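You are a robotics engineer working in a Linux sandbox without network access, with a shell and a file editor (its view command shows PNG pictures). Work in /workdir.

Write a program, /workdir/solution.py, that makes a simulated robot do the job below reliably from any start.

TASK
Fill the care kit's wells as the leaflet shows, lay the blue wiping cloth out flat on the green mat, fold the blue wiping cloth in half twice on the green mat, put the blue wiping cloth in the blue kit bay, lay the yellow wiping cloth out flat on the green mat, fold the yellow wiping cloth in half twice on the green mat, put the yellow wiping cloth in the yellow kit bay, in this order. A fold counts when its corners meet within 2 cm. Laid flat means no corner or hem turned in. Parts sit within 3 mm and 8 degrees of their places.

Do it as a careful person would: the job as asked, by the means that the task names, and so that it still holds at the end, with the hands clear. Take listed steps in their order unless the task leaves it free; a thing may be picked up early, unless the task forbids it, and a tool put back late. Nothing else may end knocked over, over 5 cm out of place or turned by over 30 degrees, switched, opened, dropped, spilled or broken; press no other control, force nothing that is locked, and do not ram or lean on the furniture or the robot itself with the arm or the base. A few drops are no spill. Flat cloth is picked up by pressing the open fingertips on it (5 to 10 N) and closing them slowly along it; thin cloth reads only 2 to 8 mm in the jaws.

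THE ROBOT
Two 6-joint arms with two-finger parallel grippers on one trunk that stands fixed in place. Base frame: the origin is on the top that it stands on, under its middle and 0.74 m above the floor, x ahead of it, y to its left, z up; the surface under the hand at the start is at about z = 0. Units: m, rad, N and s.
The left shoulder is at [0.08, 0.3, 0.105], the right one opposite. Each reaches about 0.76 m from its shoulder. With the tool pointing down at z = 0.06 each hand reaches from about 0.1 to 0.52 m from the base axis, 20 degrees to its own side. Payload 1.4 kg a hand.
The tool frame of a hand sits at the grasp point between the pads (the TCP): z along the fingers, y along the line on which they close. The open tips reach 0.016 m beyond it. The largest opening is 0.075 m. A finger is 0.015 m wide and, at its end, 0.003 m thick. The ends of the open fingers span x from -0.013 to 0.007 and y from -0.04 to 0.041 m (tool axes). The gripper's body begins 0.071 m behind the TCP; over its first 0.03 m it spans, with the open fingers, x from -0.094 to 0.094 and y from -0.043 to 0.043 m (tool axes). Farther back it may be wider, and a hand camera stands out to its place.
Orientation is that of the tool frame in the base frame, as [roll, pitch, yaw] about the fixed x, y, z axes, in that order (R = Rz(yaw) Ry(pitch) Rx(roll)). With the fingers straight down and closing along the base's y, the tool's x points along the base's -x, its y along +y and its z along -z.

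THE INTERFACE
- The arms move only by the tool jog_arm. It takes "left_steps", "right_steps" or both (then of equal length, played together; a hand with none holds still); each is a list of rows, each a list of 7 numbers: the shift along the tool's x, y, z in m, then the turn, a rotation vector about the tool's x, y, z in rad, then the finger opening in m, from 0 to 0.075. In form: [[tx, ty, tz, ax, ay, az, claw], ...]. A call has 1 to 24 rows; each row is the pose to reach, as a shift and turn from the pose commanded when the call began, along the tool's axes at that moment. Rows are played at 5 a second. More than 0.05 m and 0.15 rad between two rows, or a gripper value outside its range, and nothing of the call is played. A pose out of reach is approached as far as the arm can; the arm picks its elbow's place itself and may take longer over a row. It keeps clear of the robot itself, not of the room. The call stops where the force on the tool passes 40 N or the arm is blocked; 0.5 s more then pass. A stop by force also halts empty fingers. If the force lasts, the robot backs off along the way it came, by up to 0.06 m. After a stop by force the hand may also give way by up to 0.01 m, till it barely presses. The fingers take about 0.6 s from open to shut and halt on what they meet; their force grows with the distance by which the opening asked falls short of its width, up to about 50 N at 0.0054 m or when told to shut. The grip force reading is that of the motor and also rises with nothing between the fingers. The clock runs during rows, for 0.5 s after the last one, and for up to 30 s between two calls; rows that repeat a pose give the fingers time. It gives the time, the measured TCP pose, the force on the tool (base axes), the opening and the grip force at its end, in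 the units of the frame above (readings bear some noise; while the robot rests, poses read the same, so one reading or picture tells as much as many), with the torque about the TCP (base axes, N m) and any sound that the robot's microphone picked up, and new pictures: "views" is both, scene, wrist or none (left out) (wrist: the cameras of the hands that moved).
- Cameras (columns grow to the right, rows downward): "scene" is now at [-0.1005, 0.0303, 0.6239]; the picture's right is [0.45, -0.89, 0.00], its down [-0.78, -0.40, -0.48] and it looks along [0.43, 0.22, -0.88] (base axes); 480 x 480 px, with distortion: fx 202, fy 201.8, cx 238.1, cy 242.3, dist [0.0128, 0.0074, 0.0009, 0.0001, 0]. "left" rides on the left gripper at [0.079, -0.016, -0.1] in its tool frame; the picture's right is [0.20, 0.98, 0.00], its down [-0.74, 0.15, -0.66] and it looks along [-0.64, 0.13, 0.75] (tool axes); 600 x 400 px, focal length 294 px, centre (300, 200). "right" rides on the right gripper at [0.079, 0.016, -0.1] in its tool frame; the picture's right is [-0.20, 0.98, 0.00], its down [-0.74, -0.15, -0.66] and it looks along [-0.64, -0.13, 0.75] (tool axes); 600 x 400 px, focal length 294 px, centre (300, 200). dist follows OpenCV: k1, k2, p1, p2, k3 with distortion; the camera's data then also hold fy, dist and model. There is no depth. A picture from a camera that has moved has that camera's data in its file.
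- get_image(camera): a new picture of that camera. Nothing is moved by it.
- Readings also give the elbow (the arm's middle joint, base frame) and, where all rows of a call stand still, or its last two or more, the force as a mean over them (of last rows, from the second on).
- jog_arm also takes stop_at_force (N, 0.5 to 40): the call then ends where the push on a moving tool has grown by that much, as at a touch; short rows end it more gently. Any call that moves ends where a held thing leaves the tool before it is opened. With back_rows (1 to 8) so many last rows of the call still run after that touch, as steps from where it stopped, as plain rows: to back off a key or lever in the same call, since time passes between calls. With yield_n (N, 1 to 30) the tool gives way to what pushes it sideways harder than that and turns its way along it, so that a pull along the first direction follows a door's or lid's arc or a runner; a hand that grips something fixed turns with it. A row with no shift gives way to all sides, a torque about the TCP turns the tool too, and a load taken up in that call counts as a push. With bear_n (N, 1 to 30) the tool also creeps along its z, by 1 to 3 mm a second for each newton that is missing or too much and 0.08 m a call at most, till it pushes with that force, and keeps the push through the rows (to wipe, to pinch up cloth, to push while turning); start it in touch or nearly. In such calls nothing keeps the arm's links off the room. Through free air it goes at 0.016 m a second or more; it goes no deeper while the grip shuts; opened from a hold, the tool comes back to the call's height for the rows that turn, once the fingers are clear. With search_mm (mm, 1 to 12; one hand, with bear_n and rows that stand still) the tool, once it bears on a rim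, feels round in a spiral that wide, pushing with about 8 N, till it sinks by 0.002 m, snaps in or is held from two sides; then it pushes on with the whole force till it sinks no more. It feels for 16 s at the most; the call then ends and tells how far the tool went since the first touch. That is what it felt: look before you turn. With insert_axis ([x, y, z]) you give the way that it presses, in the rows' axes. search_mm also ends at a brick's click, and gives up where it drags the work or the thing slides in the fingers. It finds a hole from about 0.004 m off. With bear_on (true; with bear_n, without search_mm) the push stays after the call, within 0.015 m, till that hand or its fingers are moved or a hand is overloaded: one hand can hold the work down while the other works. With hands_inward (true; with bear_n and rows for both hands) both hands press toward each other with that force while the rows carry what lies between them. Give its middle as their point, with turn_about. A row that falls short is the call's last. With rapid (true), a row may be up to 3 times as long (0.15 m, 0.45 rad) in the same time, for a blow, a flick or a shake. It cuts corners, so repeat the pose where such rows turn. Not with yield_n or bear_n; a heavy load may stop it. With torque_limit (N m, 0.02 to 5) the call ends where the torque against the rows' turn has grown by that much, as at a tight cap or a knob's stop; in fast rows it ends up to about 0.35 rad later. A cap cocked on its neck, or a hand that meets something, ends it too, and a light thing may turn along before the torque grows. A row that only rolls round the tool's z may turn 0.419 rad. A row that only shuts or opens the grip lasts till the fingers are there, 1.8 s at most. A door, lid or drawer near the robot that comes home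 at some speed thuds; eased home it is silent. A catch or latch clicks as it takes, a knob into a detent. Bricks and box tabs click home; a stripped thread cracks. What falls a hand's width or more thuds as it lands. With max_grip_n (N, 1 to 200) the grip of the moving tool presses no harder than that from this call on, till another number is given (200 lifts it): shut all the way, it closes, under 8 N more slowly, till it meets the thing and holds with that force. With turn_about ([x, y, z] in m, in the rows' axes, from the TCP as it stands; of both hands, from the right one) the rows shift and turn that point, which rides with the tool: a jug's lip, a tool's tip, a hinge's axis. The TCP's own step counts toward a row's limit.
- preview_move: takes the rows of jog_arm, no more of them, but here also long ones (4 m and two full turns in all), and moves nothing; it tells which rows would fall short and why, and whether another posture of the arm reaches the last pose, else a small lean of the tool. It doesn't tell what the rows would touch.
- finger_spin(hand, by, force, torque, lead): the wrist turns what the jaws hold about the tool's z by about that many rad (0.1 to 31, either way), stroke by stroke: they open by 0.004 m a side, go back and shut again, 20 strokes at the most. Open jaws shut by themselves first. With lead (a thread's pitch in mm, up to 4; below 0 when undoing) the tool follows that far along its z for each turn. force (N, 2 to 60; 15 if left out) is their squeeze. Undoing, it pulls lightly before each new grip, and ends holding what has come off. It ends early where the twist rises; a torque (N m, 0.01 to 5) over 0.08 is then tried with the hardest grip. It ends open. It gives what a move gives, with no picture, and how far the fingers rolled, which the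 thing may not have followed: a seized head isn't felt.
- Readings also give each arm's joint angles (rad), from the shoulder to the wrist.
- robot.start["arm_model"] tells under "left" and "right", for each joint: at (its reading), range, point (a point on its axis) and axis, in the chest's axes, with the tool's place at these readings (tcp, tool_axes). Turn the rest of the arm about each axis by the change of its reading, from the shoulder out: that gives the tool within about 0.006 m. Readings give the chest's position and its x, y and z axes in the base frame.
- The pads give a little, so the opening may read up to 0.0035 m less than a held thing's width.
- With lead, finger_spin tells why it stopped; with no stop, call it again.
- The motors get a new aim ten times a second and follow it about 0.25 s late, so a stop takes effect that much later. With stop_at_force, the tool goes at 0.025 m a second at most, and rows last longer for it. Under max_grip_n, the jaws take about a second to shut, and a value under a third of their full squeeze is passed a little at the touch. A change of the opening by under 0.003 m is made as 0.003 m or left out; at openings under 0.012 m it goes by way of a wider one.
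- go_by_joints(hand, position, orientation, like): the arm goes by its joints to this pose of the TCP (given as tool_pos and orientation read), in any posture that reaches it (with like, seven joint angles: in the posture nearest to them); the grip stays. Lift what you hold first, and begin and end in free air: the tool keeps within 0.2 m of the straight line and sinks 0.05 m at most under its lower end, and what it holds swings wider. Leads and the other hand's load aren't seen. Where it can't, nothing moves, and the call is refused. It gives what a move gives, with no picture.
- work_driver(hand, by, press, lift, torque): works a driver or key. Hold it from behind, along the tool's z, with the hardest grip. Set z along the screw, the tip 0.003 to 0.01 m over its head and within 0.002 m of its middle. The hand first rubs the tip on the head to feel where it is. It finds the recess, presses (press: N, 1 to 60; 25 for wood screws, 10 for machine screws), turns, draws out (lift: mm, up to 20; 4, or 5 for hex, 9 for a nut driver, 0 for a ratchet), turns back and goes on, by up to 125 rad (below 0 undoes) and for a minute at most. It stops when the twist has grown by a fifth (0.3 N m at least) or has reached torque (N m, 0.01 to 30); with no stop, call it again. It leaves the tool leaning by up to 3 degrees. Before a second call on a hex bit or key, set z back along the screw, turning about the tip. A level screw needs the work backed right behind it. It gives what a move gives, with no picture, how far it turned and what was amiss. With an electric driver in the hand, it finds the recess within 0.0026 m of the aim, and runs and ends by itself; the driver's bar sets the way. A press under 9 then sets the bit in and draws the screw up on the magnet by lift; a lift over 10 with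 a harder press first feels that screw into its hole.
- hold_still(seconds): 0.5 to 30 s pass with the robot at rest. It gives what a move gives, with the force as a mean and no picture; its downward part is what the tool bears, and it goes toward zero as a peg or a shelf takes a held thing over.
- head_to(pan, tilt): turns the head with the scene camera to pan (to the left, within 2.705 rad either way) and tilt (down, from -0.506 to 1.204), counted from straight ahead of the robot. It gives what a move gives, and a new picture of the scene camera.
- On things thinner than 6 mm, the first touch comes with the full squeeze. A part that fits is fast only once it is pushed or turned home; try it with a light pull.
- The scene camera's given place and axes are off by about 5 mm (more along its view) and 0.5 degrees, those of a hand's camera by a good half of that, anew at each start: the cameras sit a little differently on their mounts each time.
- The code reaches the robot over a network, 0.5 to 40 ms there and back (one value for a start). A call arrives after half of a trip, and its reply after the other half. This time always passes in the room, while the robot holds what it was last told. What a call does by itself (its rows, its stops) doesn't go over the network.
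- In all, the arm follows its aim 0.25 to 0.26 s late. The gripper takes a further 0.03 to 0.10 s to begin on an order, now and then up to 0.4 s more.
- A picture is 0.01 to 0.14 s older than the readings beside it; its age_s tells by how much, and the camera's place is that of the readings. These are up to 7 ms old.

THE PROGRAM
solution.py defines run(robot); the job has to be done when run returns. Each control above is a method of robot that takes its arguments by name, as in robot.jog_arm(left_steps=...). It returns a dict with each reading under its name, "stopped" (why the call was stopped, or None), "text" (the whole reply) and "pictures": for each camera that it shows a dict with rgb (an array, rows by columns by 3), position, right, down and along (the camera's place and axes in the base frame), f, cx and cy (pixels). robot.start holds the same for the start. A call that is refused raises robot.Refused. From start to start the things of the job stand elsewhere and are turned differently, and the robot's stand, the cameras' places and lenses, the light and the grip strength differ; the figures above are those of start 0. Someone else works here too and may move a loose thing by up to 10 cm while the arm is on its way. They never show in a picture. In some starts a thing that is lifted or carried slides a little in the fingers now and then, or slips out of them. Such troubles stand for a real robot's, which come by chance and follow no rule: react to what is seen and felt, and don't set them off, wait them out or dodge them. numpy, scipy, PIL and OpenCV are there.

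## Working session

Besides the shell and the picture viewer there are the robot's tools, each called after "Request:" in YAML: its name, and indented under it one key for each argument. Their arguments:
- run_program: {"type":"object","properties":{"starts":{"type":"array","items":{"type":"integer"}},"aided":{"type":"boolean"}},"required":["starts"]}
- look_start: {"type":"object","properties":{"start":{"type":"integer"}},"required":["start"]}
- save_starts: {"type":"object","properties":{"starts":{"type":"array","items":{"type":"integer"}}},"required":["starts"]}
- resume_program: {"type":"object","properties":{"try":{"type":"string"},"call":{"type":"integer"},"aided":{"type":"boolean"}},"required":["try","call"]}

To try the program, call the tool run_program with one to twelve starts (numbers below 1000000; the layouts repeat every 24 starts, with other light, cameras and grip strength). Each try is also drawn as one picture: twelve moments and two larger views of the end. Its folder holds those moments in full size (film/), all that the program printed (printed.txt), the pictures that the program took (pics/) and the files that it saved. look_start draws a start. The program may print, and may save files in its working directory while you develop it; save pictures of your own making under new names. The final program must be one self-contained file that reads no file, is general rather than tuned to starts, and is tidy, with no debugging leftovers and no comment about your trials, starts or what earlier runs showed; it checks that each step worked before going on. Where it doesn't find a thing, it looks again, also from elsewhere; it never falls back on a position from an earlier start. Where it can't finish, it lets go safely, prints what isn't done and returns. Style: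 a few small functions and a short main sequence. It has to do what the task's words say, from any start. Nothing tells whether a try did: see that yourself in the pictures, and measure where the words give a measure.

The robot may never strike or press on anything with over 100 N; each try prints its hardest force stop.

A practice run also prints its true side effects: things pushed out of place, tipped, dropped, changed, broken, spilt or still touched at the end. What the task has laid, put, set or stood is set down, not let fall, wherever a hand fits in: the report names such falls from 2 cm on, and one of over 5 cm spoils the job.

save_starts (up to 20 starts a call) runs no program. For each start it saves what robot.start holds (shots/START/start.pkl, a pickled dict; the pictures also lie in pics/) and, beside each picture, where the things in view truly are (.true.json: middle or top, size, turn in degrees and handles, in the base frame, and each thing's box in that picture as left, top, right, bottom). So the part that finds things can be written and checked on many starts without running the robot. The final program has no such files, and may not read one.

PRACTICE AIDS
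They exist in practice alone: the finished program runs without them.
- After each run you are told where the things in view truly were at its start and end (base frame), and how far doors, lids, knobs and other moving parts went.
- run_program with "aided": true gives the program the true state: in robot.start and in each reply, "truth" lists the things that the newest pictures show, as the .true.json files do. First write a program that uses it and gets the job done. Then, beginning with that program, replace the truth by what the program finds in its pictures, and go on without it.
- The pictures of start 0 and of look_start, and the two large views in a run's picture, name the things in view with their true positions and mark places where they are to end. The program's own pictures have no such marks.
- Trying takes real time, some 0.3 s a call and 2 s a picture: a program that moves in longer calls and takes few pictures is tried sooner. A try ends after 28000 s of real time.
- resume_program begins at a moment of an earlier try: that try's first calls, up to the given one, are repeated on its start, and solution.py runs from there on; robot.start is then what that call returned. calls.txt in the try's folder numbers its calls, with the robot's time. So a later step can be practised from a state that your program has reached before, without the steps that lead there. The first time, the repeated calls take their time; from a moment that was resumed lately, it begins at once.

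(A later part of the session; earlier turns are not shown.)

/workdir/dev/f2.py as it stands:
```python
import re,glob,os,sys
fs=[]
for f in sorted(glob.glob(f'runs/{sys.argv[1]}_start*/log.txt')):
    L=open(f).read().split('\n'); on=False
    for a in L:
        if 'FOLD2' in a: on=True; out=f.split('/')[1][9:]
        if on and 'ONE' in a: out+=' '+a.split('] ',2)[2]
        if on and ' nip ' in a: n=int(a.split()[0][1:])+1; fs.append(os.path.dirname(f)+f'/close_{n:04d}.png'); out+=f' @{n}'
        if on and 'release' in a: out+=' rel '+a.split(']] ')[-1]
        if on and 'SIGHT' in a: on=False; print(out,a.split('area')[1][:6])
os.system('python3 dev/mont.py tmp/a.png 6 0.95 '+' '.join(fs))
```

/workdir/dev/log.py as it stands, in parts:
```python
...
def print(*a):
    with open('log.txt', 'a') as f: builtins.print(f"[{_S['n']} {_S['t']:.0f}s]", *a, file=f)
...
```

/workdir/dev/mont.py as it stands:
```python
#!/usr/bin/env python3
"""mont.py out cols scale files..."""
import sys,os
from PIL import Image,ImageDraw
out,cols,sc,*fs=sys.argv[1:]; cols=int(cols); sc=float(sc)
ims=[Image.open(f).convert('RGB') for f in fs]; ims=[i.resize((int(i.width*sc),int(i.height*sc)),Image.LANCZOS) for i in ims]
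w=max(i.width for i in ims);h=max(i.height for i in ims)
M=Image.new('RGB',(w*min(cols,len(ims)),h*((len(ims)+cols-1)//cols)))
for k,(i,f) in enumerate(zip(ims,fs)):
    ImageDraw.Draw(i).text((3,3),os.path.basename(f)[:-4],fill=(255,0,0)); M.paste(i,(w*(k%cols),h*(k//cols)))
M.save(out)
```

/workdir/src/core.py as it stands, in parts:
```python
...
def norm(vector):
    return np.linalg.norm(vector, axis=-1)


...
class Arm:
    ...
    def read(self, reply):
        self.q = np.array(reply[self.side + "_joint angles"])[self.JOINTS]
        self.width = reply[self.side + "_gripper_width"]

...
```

```bash
cd /workdir && cat dev/log.py; cat dev/log_cloth.py; cat dev/dry.py; cat dev/m_dry2.py; cat dev/m_dry3.py
```

```text
# ======== DEV LOGGING (not part of the final program)
import builtins, os, pickle, time, traceback, functools
np.set_printoptions(suppress=True, linewidth=220, precision=4)
_S = dict(n=0, t=0, truth=None, views=[], t0=time.time(), rig=None, states={}, reply=None)
def print(*a):
    with open('log.txt', 'a') as f: builtins.print(f"[{_S['n']} {_S['t']:.0f}s]", *a, file=f)
class _Tap:
    def __init__(s, robot): s._r = robot; s.start = robot.start; s.Refused = robot.Refused
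    def __getattr__(s, name):
        def call(**k):
            g = _S['rig']
            if g: _S['states'][_S['n']] = (g.state.copy(), g.doubt.astype(np.float64) if name != 'x' else None, [(a.command, a.goal, a.grip) for a in g.arms])
            r = getattr(s._r, name)(**k); _S['n'] += 1; _S['t'] = r.get('time', _S['t'])
            if 'left_tool_pos' in r: _S['reply'] = {a: b for a, b in r.items() if a != 'pictures'}
            if r.get('truth'): _S['truth'] = r['truth']
            known = ('time', 'left_', 'right_', 'left joints allow', 'right joints allow', 'chest', 'head pan', 'stops so far', 'stopped in')
            extra = [l for l in r.get('text', '').split('\n') if l and not l.startswith(known) and name != 'get_image']
            if r.get('stopped') or extra: print('REPLY', name, r.get('stopped'), extra)
            return r
        return call
def _after(owner, name, post):
    f = getattr(owner, name) if owner else globals()[name]
    @functools.wraps(f)
    def g(*a, **k):
        out = f(*a, **k)
        try: post(out, *a, **k)
        except Exception: print('LOGERR', traceback.format_exc())
        return out
    if owner: setattr(owner, name, g)
    else: globals()[name] = g
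def _snap(v, rig, arm=None):
    name = arm.side if arm else 'scene'
    v.meta = dict(k=len(_S['views']), call=_S['n'], cam=name, truth=_S['truth'], width=arm and arm.width, focal=v.focal, centre=v.centre, mat=rig.mat, tray=rig.tray,
                  pose=arm.camera(arm.errors) if arm else v.pose, tool=arm and arm.pose, tools=[a.pose for a in rig.arms], hidden=np.packbits(v.labels == HIDDEN))
    _S['views'].append(v.meta)
def _reg(v, rig, view, arm): v.meta.update(pose=v.pose, mat=rig.mat, tray=rig.tray, tool=arm and arm.pose)
_after(Rig, 'snap', _snap); _after(Rig, 'register', _reg)
_S['plays'] = []
_after(Rig, 'play', lambda o, rig, *a, **k: _S['plays'].append((_S['n'], [(a.command, a.q, _S['reply'][a.side + '_ft_force'], _S['reply'][a.side + '_ft_torque'], a.width) for a in rig.arms])))
_after(Rig, '__init__', lambda o, rig, robot: _S.update(rig=rig))
def _W(): return level(.335, .25) @ np.linalg.inv(_S['rig'].mat)
def _true(name): return [o for o in _S['truth'] or [] if o['name'] == name]
def _show(T): return f"{(T[:3, 3] * 1000).round(1)} {np.degrees(turn_of(T)).round(1)}"
def resumed(robot, run, call):
    """dev: the rig of an earlier try at one of its own calls"""
    d = pickle.load(open(f'/workdir/runs/{run}/dev.pkl', 'rb')); rig = Rig.__new__(Rig); rig.robot = robot
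    st, doubt, arms = d['states'][call]; rig.state = st.copy(); rig.doubt = doubt.copy(); rig.arms = rig.left, rig.right = Arm.__new__(Arm), Arm.__new__(Arm)
    last = [p for n, p in d['plays'] if n <= call][-1]
    for a, (c, g, w), m, sl, p in zip(rig.arms, arms, d['arms'], (Rig.LEFT, Rig.RIGHT), last):
        a.__dict__.update(m); a.errors = rig.state[sl]; a.command, a.goal, a.grip, a.q, a.width = c, g, w, p[1], p[4]
    _S['rig'] = rig; _S['n'] = call; _S['plays'].append((call, last))
    return rig
_run = run
def run(robot):
    try: _run(_Tap(robot))
    except Exception as e: print('Traceback', ' > '.join(f'{f.name}:{f.lineno}' for f in traceback.extract_tb(e.__traceback__) if f.name != 'g'), repr(e))
    g = _S['rig']; _S['states'][_S['n']] = (g.state.copy(), g.doubt, [(a.command, a.goal, a.grip) for a in g.arms])
    last = None
    for n, s in _S['states'].items():
        if last is not None and (s[1] == last).all(): _S['states'][n] = (s[0], last, s[2])
        else: last = s[1]
    pickle.dump(dict(plays=_S['plays'], views=_S['views'], states=_S['states'], arms=[a.__dict__ for a in g.arms]), open('dev.pkl', 'wb'))
    print('END real', round(time.time() - _S['t0']), 'cpu', round(time.process_time()), 'pics', len(_S['views']))
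def _cloths():
    return _true('wiping cloth')
def _cl(near):
    c = min(_cloths(), key=lambda o: norm(np.array(o['centre'][:2]) - near[:2]))
    return c, apply(np.linalg.inv(_W()), np.array(c['own_corners']))
def _mm(P): return (np.array(P) * 1000).round().astype(int).tolist()
def _rep(tag, near=(.33, .22)):
    if not _cloths(): return
    c, P = _cl(np.array(near)); print(tag, _mm(P), 'sides', _mm(norm(P - np.roll(P, -1, 0))), 'open', c['lies_open'], 'top', c['top_z'], {k: v for k, v in c.items() if k not in ('name', 'centre', 'corners', 'own_corners', 'lies_open', 'top_z')} or '')
    return P
def _top(view, pts=None):
    grid = np.stack(np.meshgrid(np.arange(.72, -.22, -.001), np.arange(.62, .02, -.001), [.004]), -1)[:, :, 0][..., [1, 0, 2]]
    return cv2.remap(view.rgb, view.project(grid).astype(np.float32), None, cv2.INTER_LINEAR).clip(0, 255).astype(np.uint8)
def _px(p): return (int(round((.72 - p[1]) * 1000)), int(round((.62 - p[0]) * 1000)))
def _save():
    c = _px(_S['mid']); im = cv2.getRectSubPix(_S['top'], (480, 440), (float(c[0]), float(c[1])))
    cv2.imwrite(_S['topname'], im[..., ::-1])
def _over(labels, rig, *a, **k):
    view = _S['cur']
    if _S.get('prev') is not None:
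        hid = np.unpackbits(view.meta['hidden']).reshape(view.labels.shape) > 0; hid = ndimage.binary_dilation(hid, iterations=4)
        view.meta['merged'] = view.labels.astype(np.uint8).tobytes().__len__()
        v = View.__new__(View); v.__dict__.update(view.__dict__); v.rgb = np.where(hid[..., None], _S['prev'].rgb, view.rgb); _S['over'] = v
_after(Rig, 'snap', lambda v, *a, **k: _S.update(prev=_S.get('cur'), cur=v))
_after(None, 'overlook', _over)
def _sight(o, rig, colour, *a, **k):
    box, stray = rectangle_of(o); _S.update(top=_top(_S['over']), mid=middle_of(o), topname=f"top_{_S['n']:04d}.png")
    print('SIGHT v', _S['over'].meta['k'], 'area', round(area_of(o) / SIDE ** 2, 2), 'stray', round(stray * 1000, 1), *((_mm(box[:, :2]), _mm(sides_of(box))) if stray < .03 else ()))
    P = _rep('  truth', _S['mid'])
    for p in o[::2]: cv2.circle(_S['top'], _px(p), 0, (255, 255, 255), -1)
    for c in corners_of(o): cv2.putText(_S['top'], f'{c.merit:.1f}', _px(c.point - .012 * c.inward + [-.005, .012, 0]), 0, .45, (0, 0, 0), 1)
    if P is not None:
        for i, p in enumerate(P): cv2.circle(_S['top'], _px(p), 2, (255, 0, 0), -1); cv2.putText(_S['top'], str(i), _px(p + [.004, -.004, 0]), 0, .45, (255, 0, 0), 1)
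    _save()
_after(None, 'sight_cloth', _sight)
_pinch = pinch
def pinch(rig, pinches, *a, **k):
    for arm, w in pinches.items():
        t = tip_of(w.pose)
        if 'top' in _S: cv2.line(_S['top'], _px(t - .018 * w.inward), _px(t + .018 * w.inward), (255, 0, 255) if arm.side == 'left' else (255, 128, 0), 2); _save()
    print('PINCH', [(arm.side, _mm(tip_of(w.pose)[:2]), 'yaw', round(np.degrees(heading(w.pose[:, 1]) - np.pi / 2)), 'tilt', round(np.degrees(np.arccos(min(1, -w.pose[2, 2])))), round(float(w.cost), 2)) for arm, w in pinches.items()])
    try: return _pinch(rig, pinches, *a, **k)
    finally: print('  widths', [arm.width for arm in pinches])
_release = release
def release(rig, outward, *a, **k):
    print('  release at', [_mm(tip_of(m.pose)) for m in outward], 'aim', [_mm(tip_of(m.aim)) for m in outward], [m.width for m in outward]); return _release(rig, outward, *a, **k)
def _spy(name, before=False):
    f = globals()[name]
    def g(rig, *a, **k):
        def shot(tag):
            for m in rig.arms:
                if tip_of(m.aim)[2] < .15: rig.snap(m)
            _rep(f'    {tag} {name}', (.33, .27))
        if before: shot('before')
        out = f(rig, *a, **k); shot('after'); return out
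    globals()[name] = g
_after(None, 'nip', lambda o, rig, p: print('  nip', [(a.side, a.width) for a in p]))
def _close(rig, c, off=(-.1, -.13, .2)):
    rig.swing({rig.left: rig.viewpoint(rig.left, np.r_[c[:2], 0] + off, np.r_[c[:2], 0])}, {rig.left: OPEN}); v = rig.snap(rig.left)
    cv2.imwrite(f"close_{_S['n']:04d}.png", cv2.getRectSubPix(v.rgb, (340, 270), (300., 135.)).clip(0, 255).astype(np.uint8)[..., ::-1])
def _var(first): return int(os.path.basename(os.getcwd())[:3]) - first
def _hem(o, view, colour, point, along, inward):
    if _S.get('hemview') is not view:
        c = point + .03 * inward + .015 * along; u = np.arange(.065, -.065, -.0005); G = c + u[:, None, None] * [1, 0, 0] + u[None, :, None] * [0, 1, 0]
        im = cv2.remap(view.rgb, view.project(G).astype(np.float32), None, cv2.INTER_CUBIC); med = np.median(im[110:150, 110:150], (0, 1))
        _S.update(hemview=view, hemim=((im - med) * 1.6 + med).clip(0, 255).astype(np.uint8).copy(), hemc=c)
        P = _rep('   truth', c)
        for i, p in enumerate(P if P is not None else []): cv2.circle(_S['hemim'], tuple(((c - p)[1::-1] / .0005 + 130).astype(int).tolist()), 2, [(255, 0, 0), (0, 0, 0), (255, 0, 255), (0, 255, 255)][i], -1)
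    f = lambda p: tuple(((_S['hemc'] - p)[1::-1] / .0005 + 130).astype(int).tolist())
    for d, col in zip(o[::-1], ((255, 0, 0), (255, 255, 255))): cv2.line(_S['hemim'], f(point + d * inward), f(point + d * inward - .005 * along), col, 2)
    cv2.putText(_S['hemim'], str(_S['n']), (3, 14), 0, .5, (0, 0, 0), 1); cv2.imwrite(f"close_{_S['n']:04d}.png", _S['hemim'][..., ::-1]); print('   HEM', _mm(inward[:2] / 1000), _mm(o))
_after(None, 'hem_depths', _hem)
_after(None, 'smooth', lambda o, rig, point, inward, *a, **k: print('  SMOOTH', _mm(point[:2]), a, k))
_after(None, 'drag', lambda o, rig, point, shift, *a: print('  DRAG', _mm(point[:2]), _mm(shift[:2])))
def _hand(rig, arm=None, zoom=2):
    arm = arm or rig.left; v = rig.snap(arm); v.pose = arm.camera(arm.errors); c = v.project(tip_of(arm.pose)) - (0, 10)
    cv2.imwrite(f"close_{_S['n']:04d}.png", cv2.resize(cv2.getRectSubPix(v.rgb, (int(330 / zoom), int(260 / zoom)), tuple(map(float, c))), None, fx=zoom, fy=zoom, interpolation=cv2.INTER_CUBIC).clip(0, 255).astype(np.uint8)[..., ::-1])
def _tips(a): return (apply(a.pose, [TIP + (0, a.width / 2, 0), TIP - (0, a.width / 2, 0)]))
_after(None, 'scrape', lambda o, rig, poses, *a: _S.setdefault('sq', []).append(_tips(rig.left)))
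_after(None, 'come_down', lambda *a: _S.update(sq=[]))
def _nl(o, rig, way, *a):
    T = np.array(_S['sq']); d = (T - way.point) @ way.inward - way.depth; k = np.argsort(d[0]); print('  ONE', _mm(way.point[:2]), 'inner off', _mm(d[:, k[1]]), 'z out/in', (T[:, k, 2] * 1000).round(1).tolist(), 'w', rig.left.width)
_after(None, 'scrape_one_finger', _nl)
"""dry run of solution.py on a mock robot (perfect tracking, grey pictures). args: run whose last truth is used"""
import sys,os,pickle,numpy as np
sys.path.insert(0,'/workdir'); os.makedirs('/tmp/'+os.environ.get('N','025')+'_start'+os.environ.get('K','1'),exist_ok=True); os.chdir('/tmp/'+os.environ.get('N','025')+'_start'+os.environ.get('K','1')); open('log.txt','w')
import solution as S
start=pickle.load(open('/workdir/shots/1/start.pkl','rb'))
views=pickle.load(open(f'/workdir/runs/{sys.argv[1] if len(sys.argv)>1 else "010_start1"}/dev.pkl','rb'))['views']
truth=[v['truth'] for v in views if v['truth'] and sum(o['name']=='wiping cloth' for o in v['truth'])==2][-1]
class Refused(Exception): pass
class R:
    start=start; Refused=Refused; t=0
    def reply(s,**k): return dict(time=R.t,stopped=None,text='',truth=truth,**k)
    def head_to(s,**k): return s.reply()
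    def hold_still(s,**k): return s.reply()
    def get_image(s,camera):
        p=dict(start['pictures'][camera]); p['rgb']=p['rgb']*0+150; return s.reply(pictures={camera:p})
    def jog_arm(s,**k):
        out={}
        for a in S._S['rig'].arms:
            q,w=a.q,a.width
            if a.side+'_steps' in k:
                rows=np.array(k[a.side+'_steps']); P=S.frame(rows[:,:3],rows[:,3:6]); st=np.linalg.inv(np.r_[[np.eye(4)],P[:-1]])@P; m=3 if k.get('rapid') else 1
                if S.norm(st[:,:3,3]).max()>.05*m or S.norm(S.turn_of(st)).max()>.15*m: raise Refused('row too long')
                q=a.inverse(a.chain(a.command)[-1]@a.tool@P[-1]); w=max(rows[-1,6],.003); n=len(rows)
            out.update({a.side+'_joint angles':np.insert(q,2,0),a.side+'_gripper_width':w,a.side+'_ft_force':[0]*3,a.side+'_ft_torque':[0]*3,a.side+'_tool_pos':[0]*3})
        R.t+=n/5+.5
        return s.reply(**out)
os.environ['DRY']='1'
def rect(x0,x1,y0,y1):
    c=np.array([(x0,y0,.004),(x1,y0,.004),(x1,y1,.004),(x0,y1,.004)])*[.1475,.1475,1]
    return S.apply(S.level(.335,.25)@S.LAID_OUT,np.vstack([np.linspace(a,b,int(S.norm(a-b)/.002),endpoint=False) for a,b in zip(c,np.roll(c,-1,0))]))
RECT=dict(f=rect(-1,1,-1,1),n=rect(-1,0,-1,1),q=rect(-1,0,-1,0),N=rect(0,1,-1,1),Q=rect(0,1,-1,0))
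import itertools; O=pickle.load(open("/workdir/tmp/outlines.pkl","rb")); O=itertools.cycle([RECT[k] if k in RECT else O[int(k)] for k in os.environ.get("FROM","7").split(",")]); S.sight_cloth=lambda rig,*a,**k:(S.overlook(rig,np.array([.33,.24,0])),next(O))[1]
_eu=S.even_up
def eu(*a,**k):
    try: return _eu(*a,**k)
    except S.Trouble as t:
        if 'meet' not in str(t): raise
        return a[4]
S.even_up=eu; S.hem_depths=lambda *a:(0.,0.)
S.run(R()); L=open('log.txt').read().split('\n'); print('\n'.join(l[:200] for l in (L[-14:] if any('Traceback' in l for l in L) else L[-40:])))


def run(robot):
    rig = resumed(robot, '010_start1', 163); r = np.random.default_rng(0); out = []
    for colour in (BLUE, YELLOW): stow_cloth(rig, colour)
    for k in range(int(os.environ.get('M', 0))):
        part = PARTS[k % 7]; side = 0 if part.round else r.integers(2); key = part.bands[0]
        place = level(r.uniform(.18, .46), r.uniform(.1, .4), r.uniform(0, 6.28), .002) @ frame((-.02, 0, key[2 + side]), (0, np.pi / 2, 0)) @ level(0, 0, side * np.pi / 2)
        rig.swing({rig.left: rig.viewpoint(rig.left, (.3, .25, .28), (.33, .25, 0))}, {rig.left: OPEN}); t = time.time(); H = []
        for a in np.radians([100, 180, 260]): rig.viewpoint(rig.left, place[:3, 3] + .25 * UP + .09 * ahead(heading(place[:3, 3] - rig.left.base) + a), place[:3, 3])
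        old = rig.set_grip; rig.set_grip = lambda arm, w: (H.append(arm.aim), old(arm, w))
        try: stand_up(rig, part, place, {}); res = _show(H[1] @ np.linalg.inv(H[0]) @ place), np.degrees(np.arccos([-H[0][2, 2], -H[1][2, 2]])).round()
        except Trouble as e: res = e
        rig.set_grip = old; out.append(f'{part.name} {place[:2, 3].round(2)} {res} {time.time() - t:.1f}')
    print('\n'.join(out))


def run(robot):
    global survey, spot_standing, fit_part, spot_held, check_seated
    rig = resumed(robot, '010_start1', 163); P = {p: level(.22 + .04 * i, .12 + .13 * (i % 3), 1.4, .002) for i, p in enumerate(PARTS)}
    spot_standing = lambda rig, view, part, *a, **k: (.9, P[part]); fit_part = lambda v, part, pose, *a: pose; spot_held = lambda v, a, p, h: h
    old = rig.set_grip
    for part in PARTS:
        def sg(arm, w, **k): old(arm, w, **k); arm.width = max(arm.width, grip_width(part, np.linalg.inv(arm.aim) @ P[part]) if w[-1] == 0 else 0)
        rig.set_grip = sg; fill_well(rig, part); print('ok', part.name)
```

```bash
cd /workdir && cat dev/corners.py | head -30; python3 dev/corners.py 069 | head -90; python3 dev/f2.py 069 | head -20
```

```text
"""corner offsets (cloth frame: u away from fold 1, v away from fold 2 = to the right) through the folds"""
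import re,glob,sys,numpy as np
run=sys.argv[1]; A={}
for f in sorted(glob.glob(f'runs/{run}_start*/log.txt')):
    L=open(f).read().split('\n'); seq=[]
    for i,l in enumerate(L):
        if 'CLOTH' in l: col=l.split()[-1]
        if 'FOLD1' in l: seq=[]
        m=re.search(r'\] (half|quarter|bay) (\[\[.*?\]\])',l)
        if m: seq.append((m.group(1),np.array(eval(m.group(2)),float),l.split()[0][1:]))
        if m and m.group(1)=='bay' and sum(s[0]=='bay' for s in seq)==1 or 0:
            pass
        if ('CLOTH' in l or 'END' in l or 'Beginning' in l) and seq:
            H=[s for s in seq if s[0]=='half'][-1][1]
            r=np.argsort(H[:,1]); R=r[:2][np.argsort(H[r[:2],2])]; Lf=r[2:][np.argsort(-H[r[2:],2])]; order=np.r_[R,Lf]
            print(f.split('/')[1][4:],'BY'[col0!='9'] if 'col0' in dir() else '',end=' ')
            out=[]
            for k,(tag,P,n) in enumerate(seq):
                P=P[order]
                if tag=='half':
                    d=np.array([P[1]-P[0],P[2]-P[3]])*[1,-1,1]; out.append('H'+' '.join('%3d,%3d,%2d'%tuple(x) for x in d))
                else:
                    d=(P[1:]-P[0])*[1,-1,1]; out.append(tag[0].upper()+' '.join('%3d,%3d,%2d'%tuple(x) for x in d))
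                A.setdefault((k,tag),[]).append(d)
            print(' | '.join(out)); seq=[]
        if 'CLOTH' in l: col0=col
for k,v in A.items(): print(k,'median',np.median(v,0).tolist(),'sd',(1.48*np.median(np.abs(v-np.median(v,0)),0)).round().tolist())
start36 B H -5,-18,11   8, 13,21 | H  0,  4, 4  15,  7, 3 | Q  1,  3, 4  -2,  3, 9 -10,-12,21 | Q  1,  4, 4  -1,  4, 6  -7, -6,17 | B -1,  4, 4   0,  3, 6  -4, -7,17
start36 Y H -6,  3, 8  -5, -2, 1 | H  4,  1, 7   0,  4, 1
start40 B H  0, -1, 3   8,  3, 3 | H -1, -1, 2   7,  5, 0 | Q -1,  2, 4 -11, -8,19  -4,-10,24 | Q -1,  2, 3  -4,  1, 8  -2, -3,14 | B -4,  1, 0  -8, -1, 1  -3, -6, 4
start40 Y H -8, -3, 9  10,  6, 6 | H -3,  5, 7  10,  7, 2 | Q -2,  5, 8  -9,  2,19 -29,-16,18 | Q -2,  5, 8  -6,  9,11 -12, -1,18 | B -4,  2, 8 -15, -1,14 -22, -8,20
start41 B H 16,-11, 2 -14, 10,14 | H  9,  4, 4  -1,  6,10 | Q 10, -1, 4  -4,  2,17   5,-14,15 | Q  6, 12, 3  -7, 24, 5   3,  9,15 | B -1,  5, 4 -10, 16, 0  -4,  6,12
start41 Y H  0, -3, 3  10, -3, 4 | H -1, -3, 2  10,  5, 0 | Q  0, -2, 2  -2,  8, 7 -10,-20,24 | Q  0, -1, 2  -2,  8, 6  -6, -8,19 | B -2,  0, 2  -6,  9, 8  -7, -7,20
start42 B H-15, -6, 4  15,  8,16 | H  6,  0, 8  17, 11, 6 | Q  6,  3, 3  12,  1, 3  -6, -5,10 | Q  7,  3, 3  12,  1, 3   1, -4,11 | B  4,  2, 4   9, -1, 4   2, -7,11
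start42 Y H  0,  1, 7   3,  8, 2 | H  5,  3, 4   2,  5, 2 | Q  6,  4, 1   9,  1,10  11, -2,10 | Q  6,  3, 1   9,  1, 7  12,  0, 9 | B  4, -1, 1   5, -3, 8   7, -6, 9
start43 B H -3, -2, 8  -5, 14, 0 | H  2, -1, 1   0,  5, 0 | Q  0,  4, 1 -11,  5, 5  -5,-15, 5 | Q -8, 22,-2 -19, 22, 3  -8,  9, 2 | B -9, 13,-6 -19, 13, 0 -12, -2,-2
start43 Y H  1,  2, 1  14,  0, 0 | H  1,  0, 1  13,  2, 0 | Q  1,  1, 1   0,  5,15  -6, -8,22 | Q  2,  1, 1   2,  6, 8  -6, -1,14 | B -1,  0, 2  -6, -1,11 -11, -8,15
start44 B H-16,  0, 3 -15,  0,-1 | H  4,  4, 4   4,  5, 0 | Q  3,  5, 3   0,  8, 8  -1,  2, 9 | Q  3,  5, 2   2,  9, 7   4,  3, 7 | B  2,  2, 3   1,  3, 7   3, -2, 7
start44 Y H-30, -4,10  10, 13,15 | H -4, -4, 8  13,  2,11 | Q -3, -2, 3  -1, -2,15  -9,-18,22 | Q -2, -1, 2   0, -1,11  -3, -7,17 | B -3, -2, 5 -11, -7,10 -14,-13,15
start45 B H -1, -9,12  -5, 12,14 | H -1, -7, 9   2,  5,10 | Q  1, -4, 3 -10,-12, 4 -19,-18,10 | Q  5,  1, 2   4, -3, 3   4, -2, 7 | B  0,  0, 2  -2, -2, 3  -1, -7, 9
start45 Y H-11, -4,15 -10, 17,13 | H  6, -2, 5  -3, 11,10 | Q  2,  2, 1  -6, -3, 4   0, -6,19 | Q  2,  2, 1   1, -1, 4   2, -2,11 | B -2,  0, 2  -2, -3, 4   0, -5,14
start5 B H -8, -1, 2   3,  5,11 | H -8, -2, 1  11,  2, 2 | Q -1, -8, 1 -13,  6,-1  -3,-28, 5 | Q-12, 26,-3 -27, 60,-5  -7, 42,-3 | B-12, 21,-1 -19, 45,17  -4, 33,-1
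start5 Y H -4, -6, 3   6, -6,-6 | H  8, -3, 0  -8, -3, 1 | Q  8, -2, 0   2,-13,10   7, -2,16 | Q  8, -2, 0   7,-11, 6   9,  1, 7 | B  3,  0, 3  -2,-16, 0  -4, -5, 3
(0, 'half') median [[-4.5, -3.0, 5.5], [4.5, 7.0, 5.0]] sd [[7.0, 4.0, 4.0], [11.0, 9.0, 9.0]]
(1, 'half') median [[1.5, -0.5, 4.0], [5.5, 5.0, 2.0]] sd [[4.0, 4.0, 4.0], [8.0, 2.0, 3.0]]
(2, 'quarter') median [[1.0, 2.0, 3.0], [-2.0, 2.0, 9.0], [-5.0, -12.0, 16.0]] sd [[3.0, 4.0, 1.0], [6.0, 6.0, 7.0], [7.0, 9.0, 9.0]]
(3, 'quarter') median [[2.0, 3.0, 2.0], [0.0, 4.0, 6.0], [-2.0, -1.0, 11.0]] sd [[6.0, 3.0, 1.0], [6.0, 7.0, 3.0], [7.0, 4.0, 6.0]]
(4, 'bay') median [[-1.0, 1.0, 2.0], [-6.0, -1.0, 6.0], [-4.0, -6.0, 11.0]] sd [[4.0, 1.0, 3.0], [7.0, 6.0, 6.0], [6.0, 1.0, 6.0]]
36 inner off [6, 3, 1] z out/in [[1.0, 2.9], [1.6, 2.8], [1.2, 1.8]] w 0.0066 @437 rel [0.0043]  0.26 
36 inner off [4, 2, 1] z out/in [[0.8, 2.8], [1.6, 2.7], [1.9, 2.6]] w 0.0105 @1018 rel [0.0105]  0.33 
40 inner off [2, 3, 0] z out/in [[1.4, 3.0], [1.7, 3.1], [2.7, 3.0]] w 0.0037 @793 rel [0.0031]  0.26 
40 inner off [1, 0, 0] z out/in [[1.2, 2.6], [2.1, 3.2], [2.6, 2.9]] w 0.0041 @1108 rel [0.0037]  0.26 
41 inner off [2, 1, -1] z out/in [[1.3, 2.9], [1.1, 2.2], [2.4, 3.0]] w 0.0087 @449 rel [0.008]  0.25 
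41 inner off [2, 7, 2] z out/in [[1.3, 2.8], [1.6, 3.2], [2.2, 2.5]] w 0.0034 @741 rel [0.003]  0.25 
42 inner off [1, 2, 2] z out/in [[1.3, 2.9], [1.2, 2.5], [2.0, 2.3]] w 0.0036 @645 rel [0.0034]  0.27 
42 inner off [0, 0, 0] z out/in [[0.9, 2.7], [1.1, 2.3], [1.8, 2.1]] w 0.0041 @856 rel [0.0032]  0.26 
43 inner off [2, 2, -4] z out/in [[1.1, 2.7], [1.1, 2.3], [2.1, 2.3]] w 0.0024 @653 rel [0.0024]  0.26 
43 inner off [1, 2, 3] z out/in [[1.1, 2.6], [1.1, 2.3], [2.0, 2.7]] w 0.009 @990 rel [0.009]  0.26 
44 inner off [0, 1, 1] z out/in [[0.3, 1.8], [1.0, 2.1], [1.8, 2.4]] w 0.0092 @438 rel [0.0092]  0.26 
44 inner off [1, 1, -1] z out/in [[0.8, 2.2], [1.6, 2.7], [1.4, 1.8]] w 0.0043 @684 rel [0.004]  0.26 
45 inner off [2, 1, -2] z out/in [[0.7, 2.5], [1.2, 2.4], [5.1, 5.3]] w 0.0035 @626 rel [0.0023]  0.27 
45 inner off [2, 2, 3] z out/in [[0.9, 2.7], [1.2, 2.6], [5.1, 5.3]] w 0.0027 @972 rel [0.0027]  0.26 
5 inner off [4, -3, -2] z out/in [[0.6, 2.3], [1.8, 2.8], [4.9, 5.1]] w 0.0027 @690 rel [0.0027]  0.27 
5 inner off [3, 2, 1] z out/in [[1.2, 2.8], [1.5, 2.8], [1.6, 2.3]] w 0.0102 @1004 rel [0.0102]  0.26 
```

View /workdir/tmp/a.png

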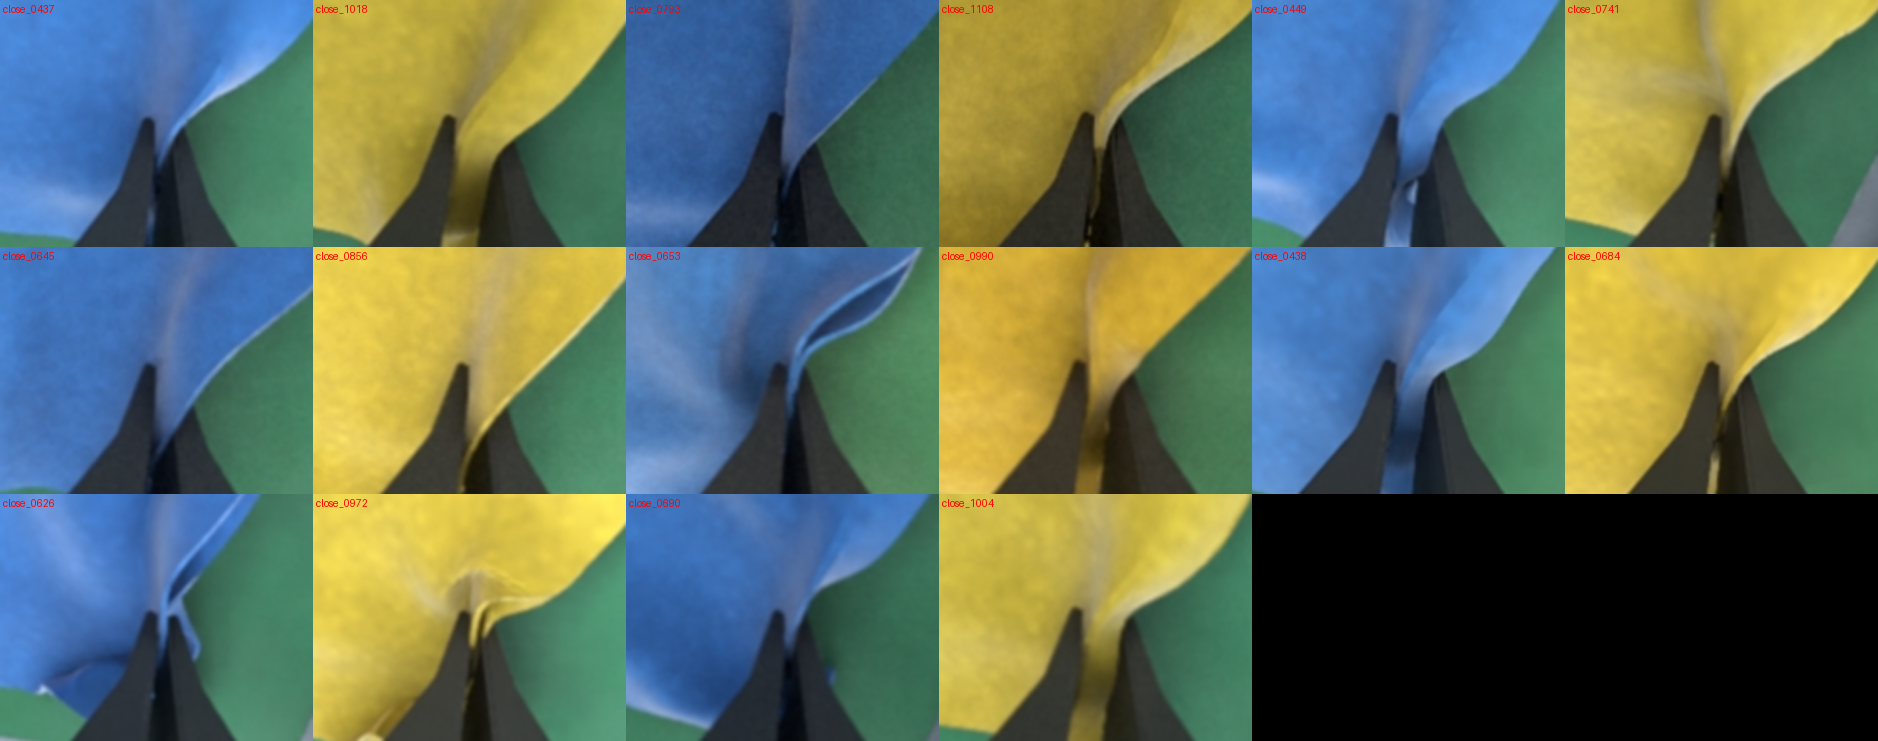

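```bash
cd /workdir && grep -A32 "FOLD2" runs/069_start43/log.txt | head -44 | cut -c1-220
```

```text
[645 1025s] FOLD2
[645 1025s] PINCH [('left', [430, 382], 'yaw', -4, 'tilt', 2, 0.0)]
[651 1034s]   ONE [431, 395] inner off [2, 2, -4] z out/in [[1.1, 2.7], [1.1, 2.3], [2.1, 2.3]] w 0.0024
[652 1035s]   nip [('left', 0.0024)]
[653 1035s]   widths [0.0024]
[654 1040s]   release at [[411, 134, 17]] aim [[412, 134, 16]] [0.0024]
[661 1049s] SIGHT v 125 area 0.26 stray 4.8 [[316, 108], [462, 95], [484, 248], [332, 256]] [147, 154, 152, 149]
[661 1049s]   truth [[462, 96, 6], [462, 100, 5], [457, 115, 10], [451, 95, 10]] sides [4, 17, 21, 12] open 0.27 top 0.032 
[661 1049s] quarter [[462, 96, 6], [462, 100, 5], [457, 115, 10], [451, 95, 10]] sides [4, 17, 21, 12] open 0.27 top 0.032 
[661 1049s] RESULT quarter 21 21
[663 1051s]    truth [[462, 96, 6], [462, 100, 5], [457, 115, 10], [451, 95, 10]] sides [4, 17, 21, 12] open 0.27 top 0.032 
[663 1051s]    HEM [-1, 0] [3, 3]
[663 1051s]    HEM [0, 1] [0, 20]
[671 1061s]   ONE [463, 115] inner off [2, 3, 3, 4, 3] z out/in [[6.4, 4.4], [5.5, 3.7], [5.5, 3.8], [5.5, 4.0], [5.1, 7.8]] w 0.0459
[672 1063s]   SMOOTH [463, 115] () {}
[674 1065s]    truth [[463, 96, 6], [462, 100, 4], [462, 113, 9], [451, 95, 10]] sides [5, 14, 21, 13] open 0.27 top 0.031 
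[674 1065s]    HEM [-1, 0] [2, 2]
[674 1065s]    HEM [0, 1] [1, 20]
[681 1075s]   DRAG [442, 141] [-4, -19]
[683 1078s]    truth [[454, 78, 3], [462, 100, 5], [454, 91, 7], [443, 78, 8]] sides [23, 12, 17, 12] open 0.27 top 0.033 
[683 1078s]    HEM [-1, 0] [2, 2]
[683 1078s]    HEM [0, 1] [-16, -4]
[687 1081s] SIGHT v 130 area 0.27 stray 9.4 [[310, 111], [456, 77], [492, 241], [340, 251]] [150, 169, 152, 143]
[687 1081s]   truth [[454, 78, 3], [462, 100, 5], [454, 91, 7], [443, 78, 8]] sides [23, 12, 17, 12] open 0.27 top 0.033 
[687 1081s] quarter [[454, 78, 3], [462, 100, 5], [454, 91, 7], [443, 78, 8]] sides [23, 12, 17, 12] open 0.27 top 0.033 
[687 1081s] RESULT quarter 29 29
[687 1081s] BAY
[687 1081s] PINCH [('left', [347, 241], 'yaw', 33, 'tilt', 4, 0.0)]
[692 1089s]   ONE [342, 249] inner off [1, -1] z out/in [[2.0, 3.9], [4.0, 4.3]] w 0.0027
[693 1090s]   nip [('left', 0.0027)]
[694 1090s]   widths [0.0027]
[696 1098s]   release at [[347, 611, 16]] aim [[345, 613, 16]] [0.0027]
[702 1107s] bay [[466, 472, 6], [475, 485, 12], [463, 487, 10], [456, 472, 12]] sides [17, 12, 17, 12] open 0.28 top 0.025 
--
[982 1577s] FOLD2
[982 1577s] PINCH [('left', [411, 390], 'yaw', -1, 'tilt', 2, 0.0)]
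[988 1586s]   ONE [411, 404] inner off [1, 2, 3] z out/in [[1.1, 2.6], [1.1, 2.3], [2.0, 2.7]] w 0.009
[989 1587s]   nip [('left', 0.009)]
[990 1587s]   widths [0.009]
[991 1592s]   release at [[406, 142, 19]] aim [[407, 138, 16]] [0.009]
[998 1600s] SIGHT v 179 area 0.26 stray 3.5 [[312, 107], [464, 103], [464, 256], [312, 254]] [152, 153, 152, 146]
[998 1600s]   truth [[457, 110, 3], [458, 109, 4], [457, 105, 18], [451, 118, 25]] sides [2, 15, 16, 24] open 0.26 top 0.029 
[998 1600s] quarter [[457, 110, 3], [458, 109, 4], [457, 105, 18], [451, 118, 25]] sides [2, 15, 16, 24] open 0.26 top 0.029 
[998 1600s] RESULT quarter 14 24
```

```bash
cd /workdir && cat > dev/meas.py <<'EOF'
"""measured top / rim corner vs truth at each close look"""
import re,glob,sys,numpy as np
run=sys.argv[1]; want=sys.argv[2]
for f in sorted(glob.glob(f'runs/{run}_start*/log.txt')):
    L=open(f).read().split('\n'); stage=None; out=[]
    for i,l in enumerate(L):
        if 'FOLD1' in l: stage='h'
        if 'FOLD2' in l: stage='q'
        if 'BAY' in l and out: print(f.split('/')[1][4:],' || '.join(out)); out=[]
        m=re.search(r'SIGHT.*?(\[\[.*\]\])',l)
        if m: B=np.array(eval(m.group(1)),float); B=B[np.argsort((np.arctan2(*(B-B.mean(0)).T[::-1])-np.pi/2)%(2*np.pi))]
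        if 'HEM' in l and 'HEM' in L[i+1] and stage==want:
            P=np.array(eval(re.search(r'(\[\[.*?\]\])',L[i-1]).group(1)),float)
            h=[re.findall(r'\[(-?\d+), (-?\d+)\]',x) for x in L[i:i+2]]; h=np.array(h,float)
            idx=2 if h[0,0,0]<0 else 3
            ways=B[[idx-1,idx-3]]-B[idx]; ways/=np.linalg.norm(ways,axis=1)[:,None]
            rim=B[idx]+h[:,1,0]@ways; top=B[idx]+h[:,1,1]@ways
            Q=P[np.linalg.norm(P[:,:2]-B[idx],axis=1)<70]; T=Q[Q[:,2].argmax()]
            D=(Q[:,:2]-B[idx])@ways.T
            out.append('%d top %s z%d rim %s sep %s'%(idx,(top-T[:2]).round().astype(int).tolist(),T[2],(rim-B[idx]-D.min(0)@ways).round().astype(int).tolist(),(h[:,1,1]-h[:,1,0]).astype(int).tolist()))
EOF
python3 dev/meas.py 069 q | cut -c1-230 | head -20; ls runs/069_start43 | head -60 | tr '\n' ' '
```

```text
start36 2 top [4, -8] z24 rim [0, -2] sep [7, 8] || 2 top [3, -6] z20 rim [0, 0] sep [5, 4]
start40 2 top [0, -7] z27 rim [0, -1] sep [5, 6] || 2 top [3, -2] z17 rim [0, 0] sep [0, 3]
start40 2 top [11, 0] z22 rim [1, -4] sep [0, 7] || 2 top [4, -5] z21 rim [2, 0] sep [9, 5]
start41 2 top [15, 22] z20 rim [-1, 2] sep [0, 21] || 2 top [3, 6] z16 rim [-1, 2] sep [0, 19] || 2 top [-1, 1] z18 rim [0, -1] sep [4, 17]
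start41 2 top [10, -3] z27 rim [0, 0] sep [0, 25] || 2 top [3, 0] z22 rim [0, 1] sep [3, 15]
start42 2 top [6, -2] z13 rim [0, 0] sep [12, 5] || 2 top [3, -2] z14 rim [0, 0] sep [8, 4]
start42 2 top [1, -2] z13 rim [1, 0] sep [0, 4] || 2 top [0, 0] z12 rim [0, -1] sep [0, 4]
start43 2 top [5, 0] z10 rim [-3, 2] sep [0, 20] || 2 top [12, 20] z10 rim [-3, 3] sep [0, 19] || 2 top [16, 13] z8 rim [-1, 4] sep [0, 12]
start43 2 top [4, -15] z25 rim [3, -2] sep [6, 0] || 2 top [3, -3] z17 rim [3, -1] sep [8, 5]
start44 2 top [4, -2] z12 rim [0, -3] sep [0, 8] || 2 top [1, -2] z10 rim [1, -2] sep [0, 6]
start44 2 top [8, -18] z25 rim [-1, 0] sep [0, 0] || 2 top [3, -4] z20 rim [0, 0] sep [0, 3]
start45 2 top [2, -6] z13 rim [-1, -1] sep [18, 12] || 2 top [1, -1] z11 rim [-1, -1] sep [12, 12] || 2 top [1, 0] z10 rim [0, -2] sep [0, 4]
start45 2 top [-1, -1] z22 rim [-4, -2] sep [0, 9] || 2 top [-1, 1] z14 rim [-2, -1] sep [0, 6]
start5 2 top [5, -3] z9 rim [-1, -2] sep [0, 34] || 2 top [3, 23] z5 rim [-3, -1] sep [0, 32] || 2 top [-2, -14] z4 rim [0, 3] sep [0, 25] || 2 top [-5, -39] z6 rim [3, 24] sep [0, 0]
start5 2 top [4, 18] z19 rim [1, -1] sep [0, 22] || 2 top [3, 14] z10 rim [1, -1] sep [0, 15]
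bay_0702.png bay_1030.png calls.txt close_0563.png close_0586.png close_0597.png close_0606.png close_0615.png close_0617.png close_0628.png close_0637.png close_0653.png close_0663.png close_0674.png close_0683.png close_0694.png close_0931.png close_0950.png close_0961.png close_0963.png close_0974.png close_0990.png close_1000.png close_1011.png close_1022.png dev.pkl film film.png log.txt pics printed.txt solution.py top_0176.png top_0216.png top_0244.png top_0271.png top_0294.png top_0325.png top_0344.png top_0364.png top_0399.png top_0439.png top_0463.png top_0494.png top_0521.png top_0556.png top_0584.png top_0645.png top_0661.png top_0687.png top_0712.png top_0752.png top_0774.png top_0809.png top_0831.png top_0857.png top_0884.png top_0924.png top_0948.png top_0982.png 
```

```bash
cd /workdir && cat > tmp/t4.py <<'EOF'
import re,glob,sys,numpy as np
for f in sorted(glob.glob(f'runs/{sys.argv[1]}_start*/log.txt')):
    L=open(f).read().split('\n'); stage=None; out=[]
    for i,l in enumerate(L):
        m=re.search(r'SIGHT.*?(\[\[.*\]\])',l)
        if m:
            B=np.array(eval(m.group(1)),float); B=B[np.argsort((np.arctan2(*(B-B.mean(0)).T[::-1])-np.pi/2)%(2*np.pi))]
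            PT=np.array(eval(re.search(r'(\[\[.*?\]\])',L[i+1]).group(1)),float)
        if 'FOLD1' in l:
            stage='h'; F=B; order=[np.linalg.norm(PT[:,:2]-b,axis=1).argmin() for b in B]; P0=PT[order]; out=['flat-box L%s R%s'%tuple((P0[k,:2]-B[k]).astype(int).tolist() for k in (3,2))]; last={}
        if 'FOLD2' in l: stage='q'; print(f.split('/')[1][9:],' | '.join(out+[last[3],last[2]]).replace(', ',','))
        if 'HEM' in l and 'HEM' in L[i+1] and stage=='h':
            P=np.array(eval(re.search(r'(\[\[.*?\]\])',L[i-1]).group(1)),float)[order]
            h=[re.findall(r'\[(-?\d+), (-?\d+)\]',x) for x in L[i:i+2]]; h=np.array(h,float)
            idx=2 if h[0,0,0]<0 else 3
            ways=B[[idx-1,idx-3]]-B[idx]; ways/=np.linalg.norm(ways,axis=1)[:,None]
            rim=B[idx]+h[:,1,0]@ways; top=B[idx]+h[:,1,1]@ways; I=lambda v:v.round().astype(int).tolist()
            last[idx]='%d moved %s topmeas-true %s z%d meas top-flat %s sep %s true %s'%(idx,I(P[idx,:2]-P0[idx,:2]),I(top-P[3-idx,:2]),P[3-idx,2],I(top-F[idx]),I(top-rim),I(P[3-idx,:2]-P[idx,:2]))
EOF
python3 tmp/t4.py 069 | cut -c1-260
```

```text
36 flat-box L[-12,2] R[-6,-3] | 3 moved [0,1] topmeas-true [-5,3] z9 meas top-flat [-12,3] sep [-5,1] true [5,-3] | 2 moved [0,0] topmeas-true [1,0] z7 meas top-flat [-5,-7] sep [0,0] true [0,-4]
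36 flat-box L[-2,1] R[-4,2] | 3 moved [4,-3] topmeas-true [1,-1] z7 meas top-flat [3,-10] sep [0,-8] true [0,-7] | 2 moved [1,1] topmeas-true [0,-1] z10 meas top-flat [1,1] sep [0,0] true [4,-1]
40 flat-box L[-6,-3] R[-7,3] | 3 moved [-9,0] topmeas-true [-1,4] z3 meas top-flat [-9,-4] sep [0,0] true [7,-5] | 2 moved [1,-2] topmeas-true [-1,-2] z5 meas top-flat [-8,0] sep [-4,0] true [-1,1]
40 flat-box L[-1,0] R[-1,1] | 3 moved [-7,3] topmeas-true [1,-1] z5 meas top-flat [3,-5] sep [0,-4] true [10,-7] | 2 moved [-3,2] topmeas-true [3,-3] z10 meas top-flat [-4,-5] sep [0,0] true [-3,-5]
41 flat-box L[-6,-4] R[-4,3] | 3 moved [-3,-6] topmeas-true [5,3] z13 meas top-flat [-9,-6] sep [0,0] true [-5,1] | 2 moved [-10,-5] topmeas-true [0,-2] z7 meas top-flat [-5,-7] sep [0,0] true [9,-3]
41 flat-box L[-7,1] R[-6,3] | 3 moved [-3,3] topmeas-true [0,3] z3 meas top-flat [1,2] sep [0,0] true [11,-5] | 2 moved [-2,1] topmeas-true [2,-1] z6 meas top-flat [-7,6] sep [0,4] true [-1,3]
42 flat-box L[-15,-9] R[-7,3] | 3 moved [4,9] topmeas-true [-1,3] z12 meas top-flat [2,-12] sep [-1,-11] true [14,-15] | 2 moved [0,2] topmeas-true [2,-1] z11 meas top-flat [1,4] sep [0,0] true [6,0]
42 flat-box L[-2,-2] R[-3,7] | 3 moved [-7,2] topmeas-true [4,0] z5 meas top-flat [-3,-5] sep [0,0] true [2,-5] | 2 moved [-2,-4] topmeas-true [4,0] z7 meas top-flat [4,0] sep [0,0] true [5,-3]
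43 flat-box L[1,-2] R[-9,0] | 3 moved [-5,2] topmeas-true [2,0] z9 meas top-flat [-2,-5] sep [-4,-2] true [0,-5] | 2 moved [-1,-1] topmeas-true [-2,-3] z8 meas top-flat [-10,-3] sep [0,0] true [2,1]
43 flat-box L[-4,-2] R[-3,6] | 3 moved [-7,4] topmeas-true [3,-1] z3 meas top-flat [5,-1] sep [0,0] true [13,-2] | 2 moved [0,0] topmeas-true [4,-2] z4 meas top-flat [2,4] sep [0,0] true [1,0]
44 flat-box L[-5,0] R[-2,4] | 3 moved [8,-6] topmeas-true [2,7] z4 meas top-flat [10,-9] sep [0,0] true [5,-10] | 2 moved [-2,2] topmeas-true [-2,1] z7 meas top-flat [-2,3] sep [0,0] true [4,-4]
44 flat-box L[-5,0] R[-2,0] | 3 moved [-9,-1] topmeas-true [-1,0] z14 meas top-flat [-1,-6] sep [0,-10] true [14,-5] | 2 moved [-1,2] topmeas-true [3,-3] z11 meas top-flat [-4,3] sep [0,0] true [-4,4]
45 flat-box L[-4,-4] R[-5,3] | 3 moved [-8,0] topmeas-true [1,5] z13 meas top-flat [-9,-4] sep [0,0] true [2,-5] | 2 moved [-5,-2] topmeas-true [3,-1] z12 meas top-flat [-8,7] sep [0,7] true [-1,7]
45 flat-box L[0,-3] R[-1,4] | 3 moved [-11,3] topmeas-true [2,3] z13 meas top-flat [-12,-9] sep [-3,-4] true [-3,-12] | 2 moved [1,-4] topmeas-true [-2,-3] z8 meas top-flat [4,-1] sep [0,0] true [6,2]
5 flat-box L[-9,-5] R[-3,2] | 3 moved [-8,-2] topmeas-true [0,4] z5 meas top-flat [-6,-5] sep [0,0] true [11,-2] | 2 moved [1,3] topmeas-true [9,-5] z5 meas top-flat [-1,2] sep [0,0] true [-8,2]
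5 flat-box L[-1,-6] R[-10,0] | 3 moved [-3,-2] topmeas-true [0,1] z11 meas top-flat [5,-12] sep [-1,-7] true [9,-5] | 2 moved [-1,-1] topmeas-true [-2,-3] z3 meas top-flat [-5,-1] sep [0,0] true [8,3]
```

```bash
cd /workdir && python3 dev/bays.py 069 | head -20
```

```text
36 B apex0 [337 243] h0 135 [10, 9] 0.0043 [0.0039] hand [-51  50] lag [ 2 -5] corners [ 95. -61.] len 183 head 143 z [ 5  9 11 22] 0.031
40 B apex0 [337 249] h0 132 [2, 1] 0.0034 [0.0031] hand [-60  54] lag [ 0 -1] corners [ 37. -96.] len 178 head 123 z [26 26 27 30] 0.031
40 Y apex0 [321 240] h0 130 [1, -1] 0.0027 [0.0024] hand [-60  54] lag [ 0 -2] corners [ 61. -84.] len 184 head 131 z [ 5 13 19 25] 0.025
41 B apex0 [340 240] h0 132 [5, 4] 0.0034 [0.003] hand [-54  51] lag [ 3 -3] corners [ 78. -69.] len 178 head 138 z [ 5  5  9 17] 0.041
41 Y apex0 [324 266] h0 137 [6, 10] 0.0061 [0.003] hand [-55  51] lag [ 2 -4] corners [ 65. -68.] len 170 head 135 z [ 5  7 13 25] 0.026
42 B apex0 [314 248] h0 133 [8, 8] 0.005 [0.0029] hand [-50  47] lag [11 -9] corners [ 87. -70.] len 180 head 140 z [ 5  9  9 16] 0.023
42 Y apex0 [335 251] h0 133 [8, 7] 0.0043 [0.0047] hand [-56  47] lag [ 5 -9] corners [ 77. -76.] len 181 head 137 z [ 5  6 13 14] 0.025
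43 B apex0 [340 251] h0 126 [1, -1] 0.0027 [0.0027] hand [-65  56] lag [ 2 -2] corners [ 53. -76.] len 177 head 132 z [ 6 10 12 12] 0.025
43 Y apex0 [312 256] h0 135 [1, 2] 0.0018 [0.0018] hand [-68  55] lag [-1 -4] corners [ 46. -87.] len 182 head 129 z [ 5  7 16 20] 0.024
44 B apex0 [329 249] h0 126 [3, 5] 0.0056 [0.003] hand [-65  59] lag [ 4 -2] corners [ 66. -62.] len 178 head 137 z [ 5  8 12 12] 0.02
44 Y apex0 [335 260] h0 133 [-2, -3] 0.0033 [0.002] hand [-68  58] lag [ 0 -1] corners [ 59. -76.] len 184 head 134 z [ 5 10 15 20] 0.022
45 B apex0 [331 256] h0 132 [4, 3] 0.0031 [0.0031] hand [-66  55] lag [ 3 -1] corners [ 43. -88.] len 180 head 127 z [ 5  7  8 14] 0.026
45 Y apex0 [322 237] h0 131 [5, 5] 0.0039 [0.0039] hand [-67  53] lag [ 2 -3] corners [ 45. -82.] len 175 head 130 z [ 5  7  9 19] 0.023
5 B apex0 [339 250] h0 125 [5, 5] 0.0048 [0.0027] hand [-57  55] lag [ 7 -7] corners [ 70. -68.] len 177 head 136 z [ 5  5  6 23] 0.026
5 Y apex0 [323 254] h0 130 [4, 2] 0.0018 [0.0018] hand [-60  54] lag [ 4 -8] corners [ 62. -84.] len 184 head 132 z [13 13 16 16] 0.024
```

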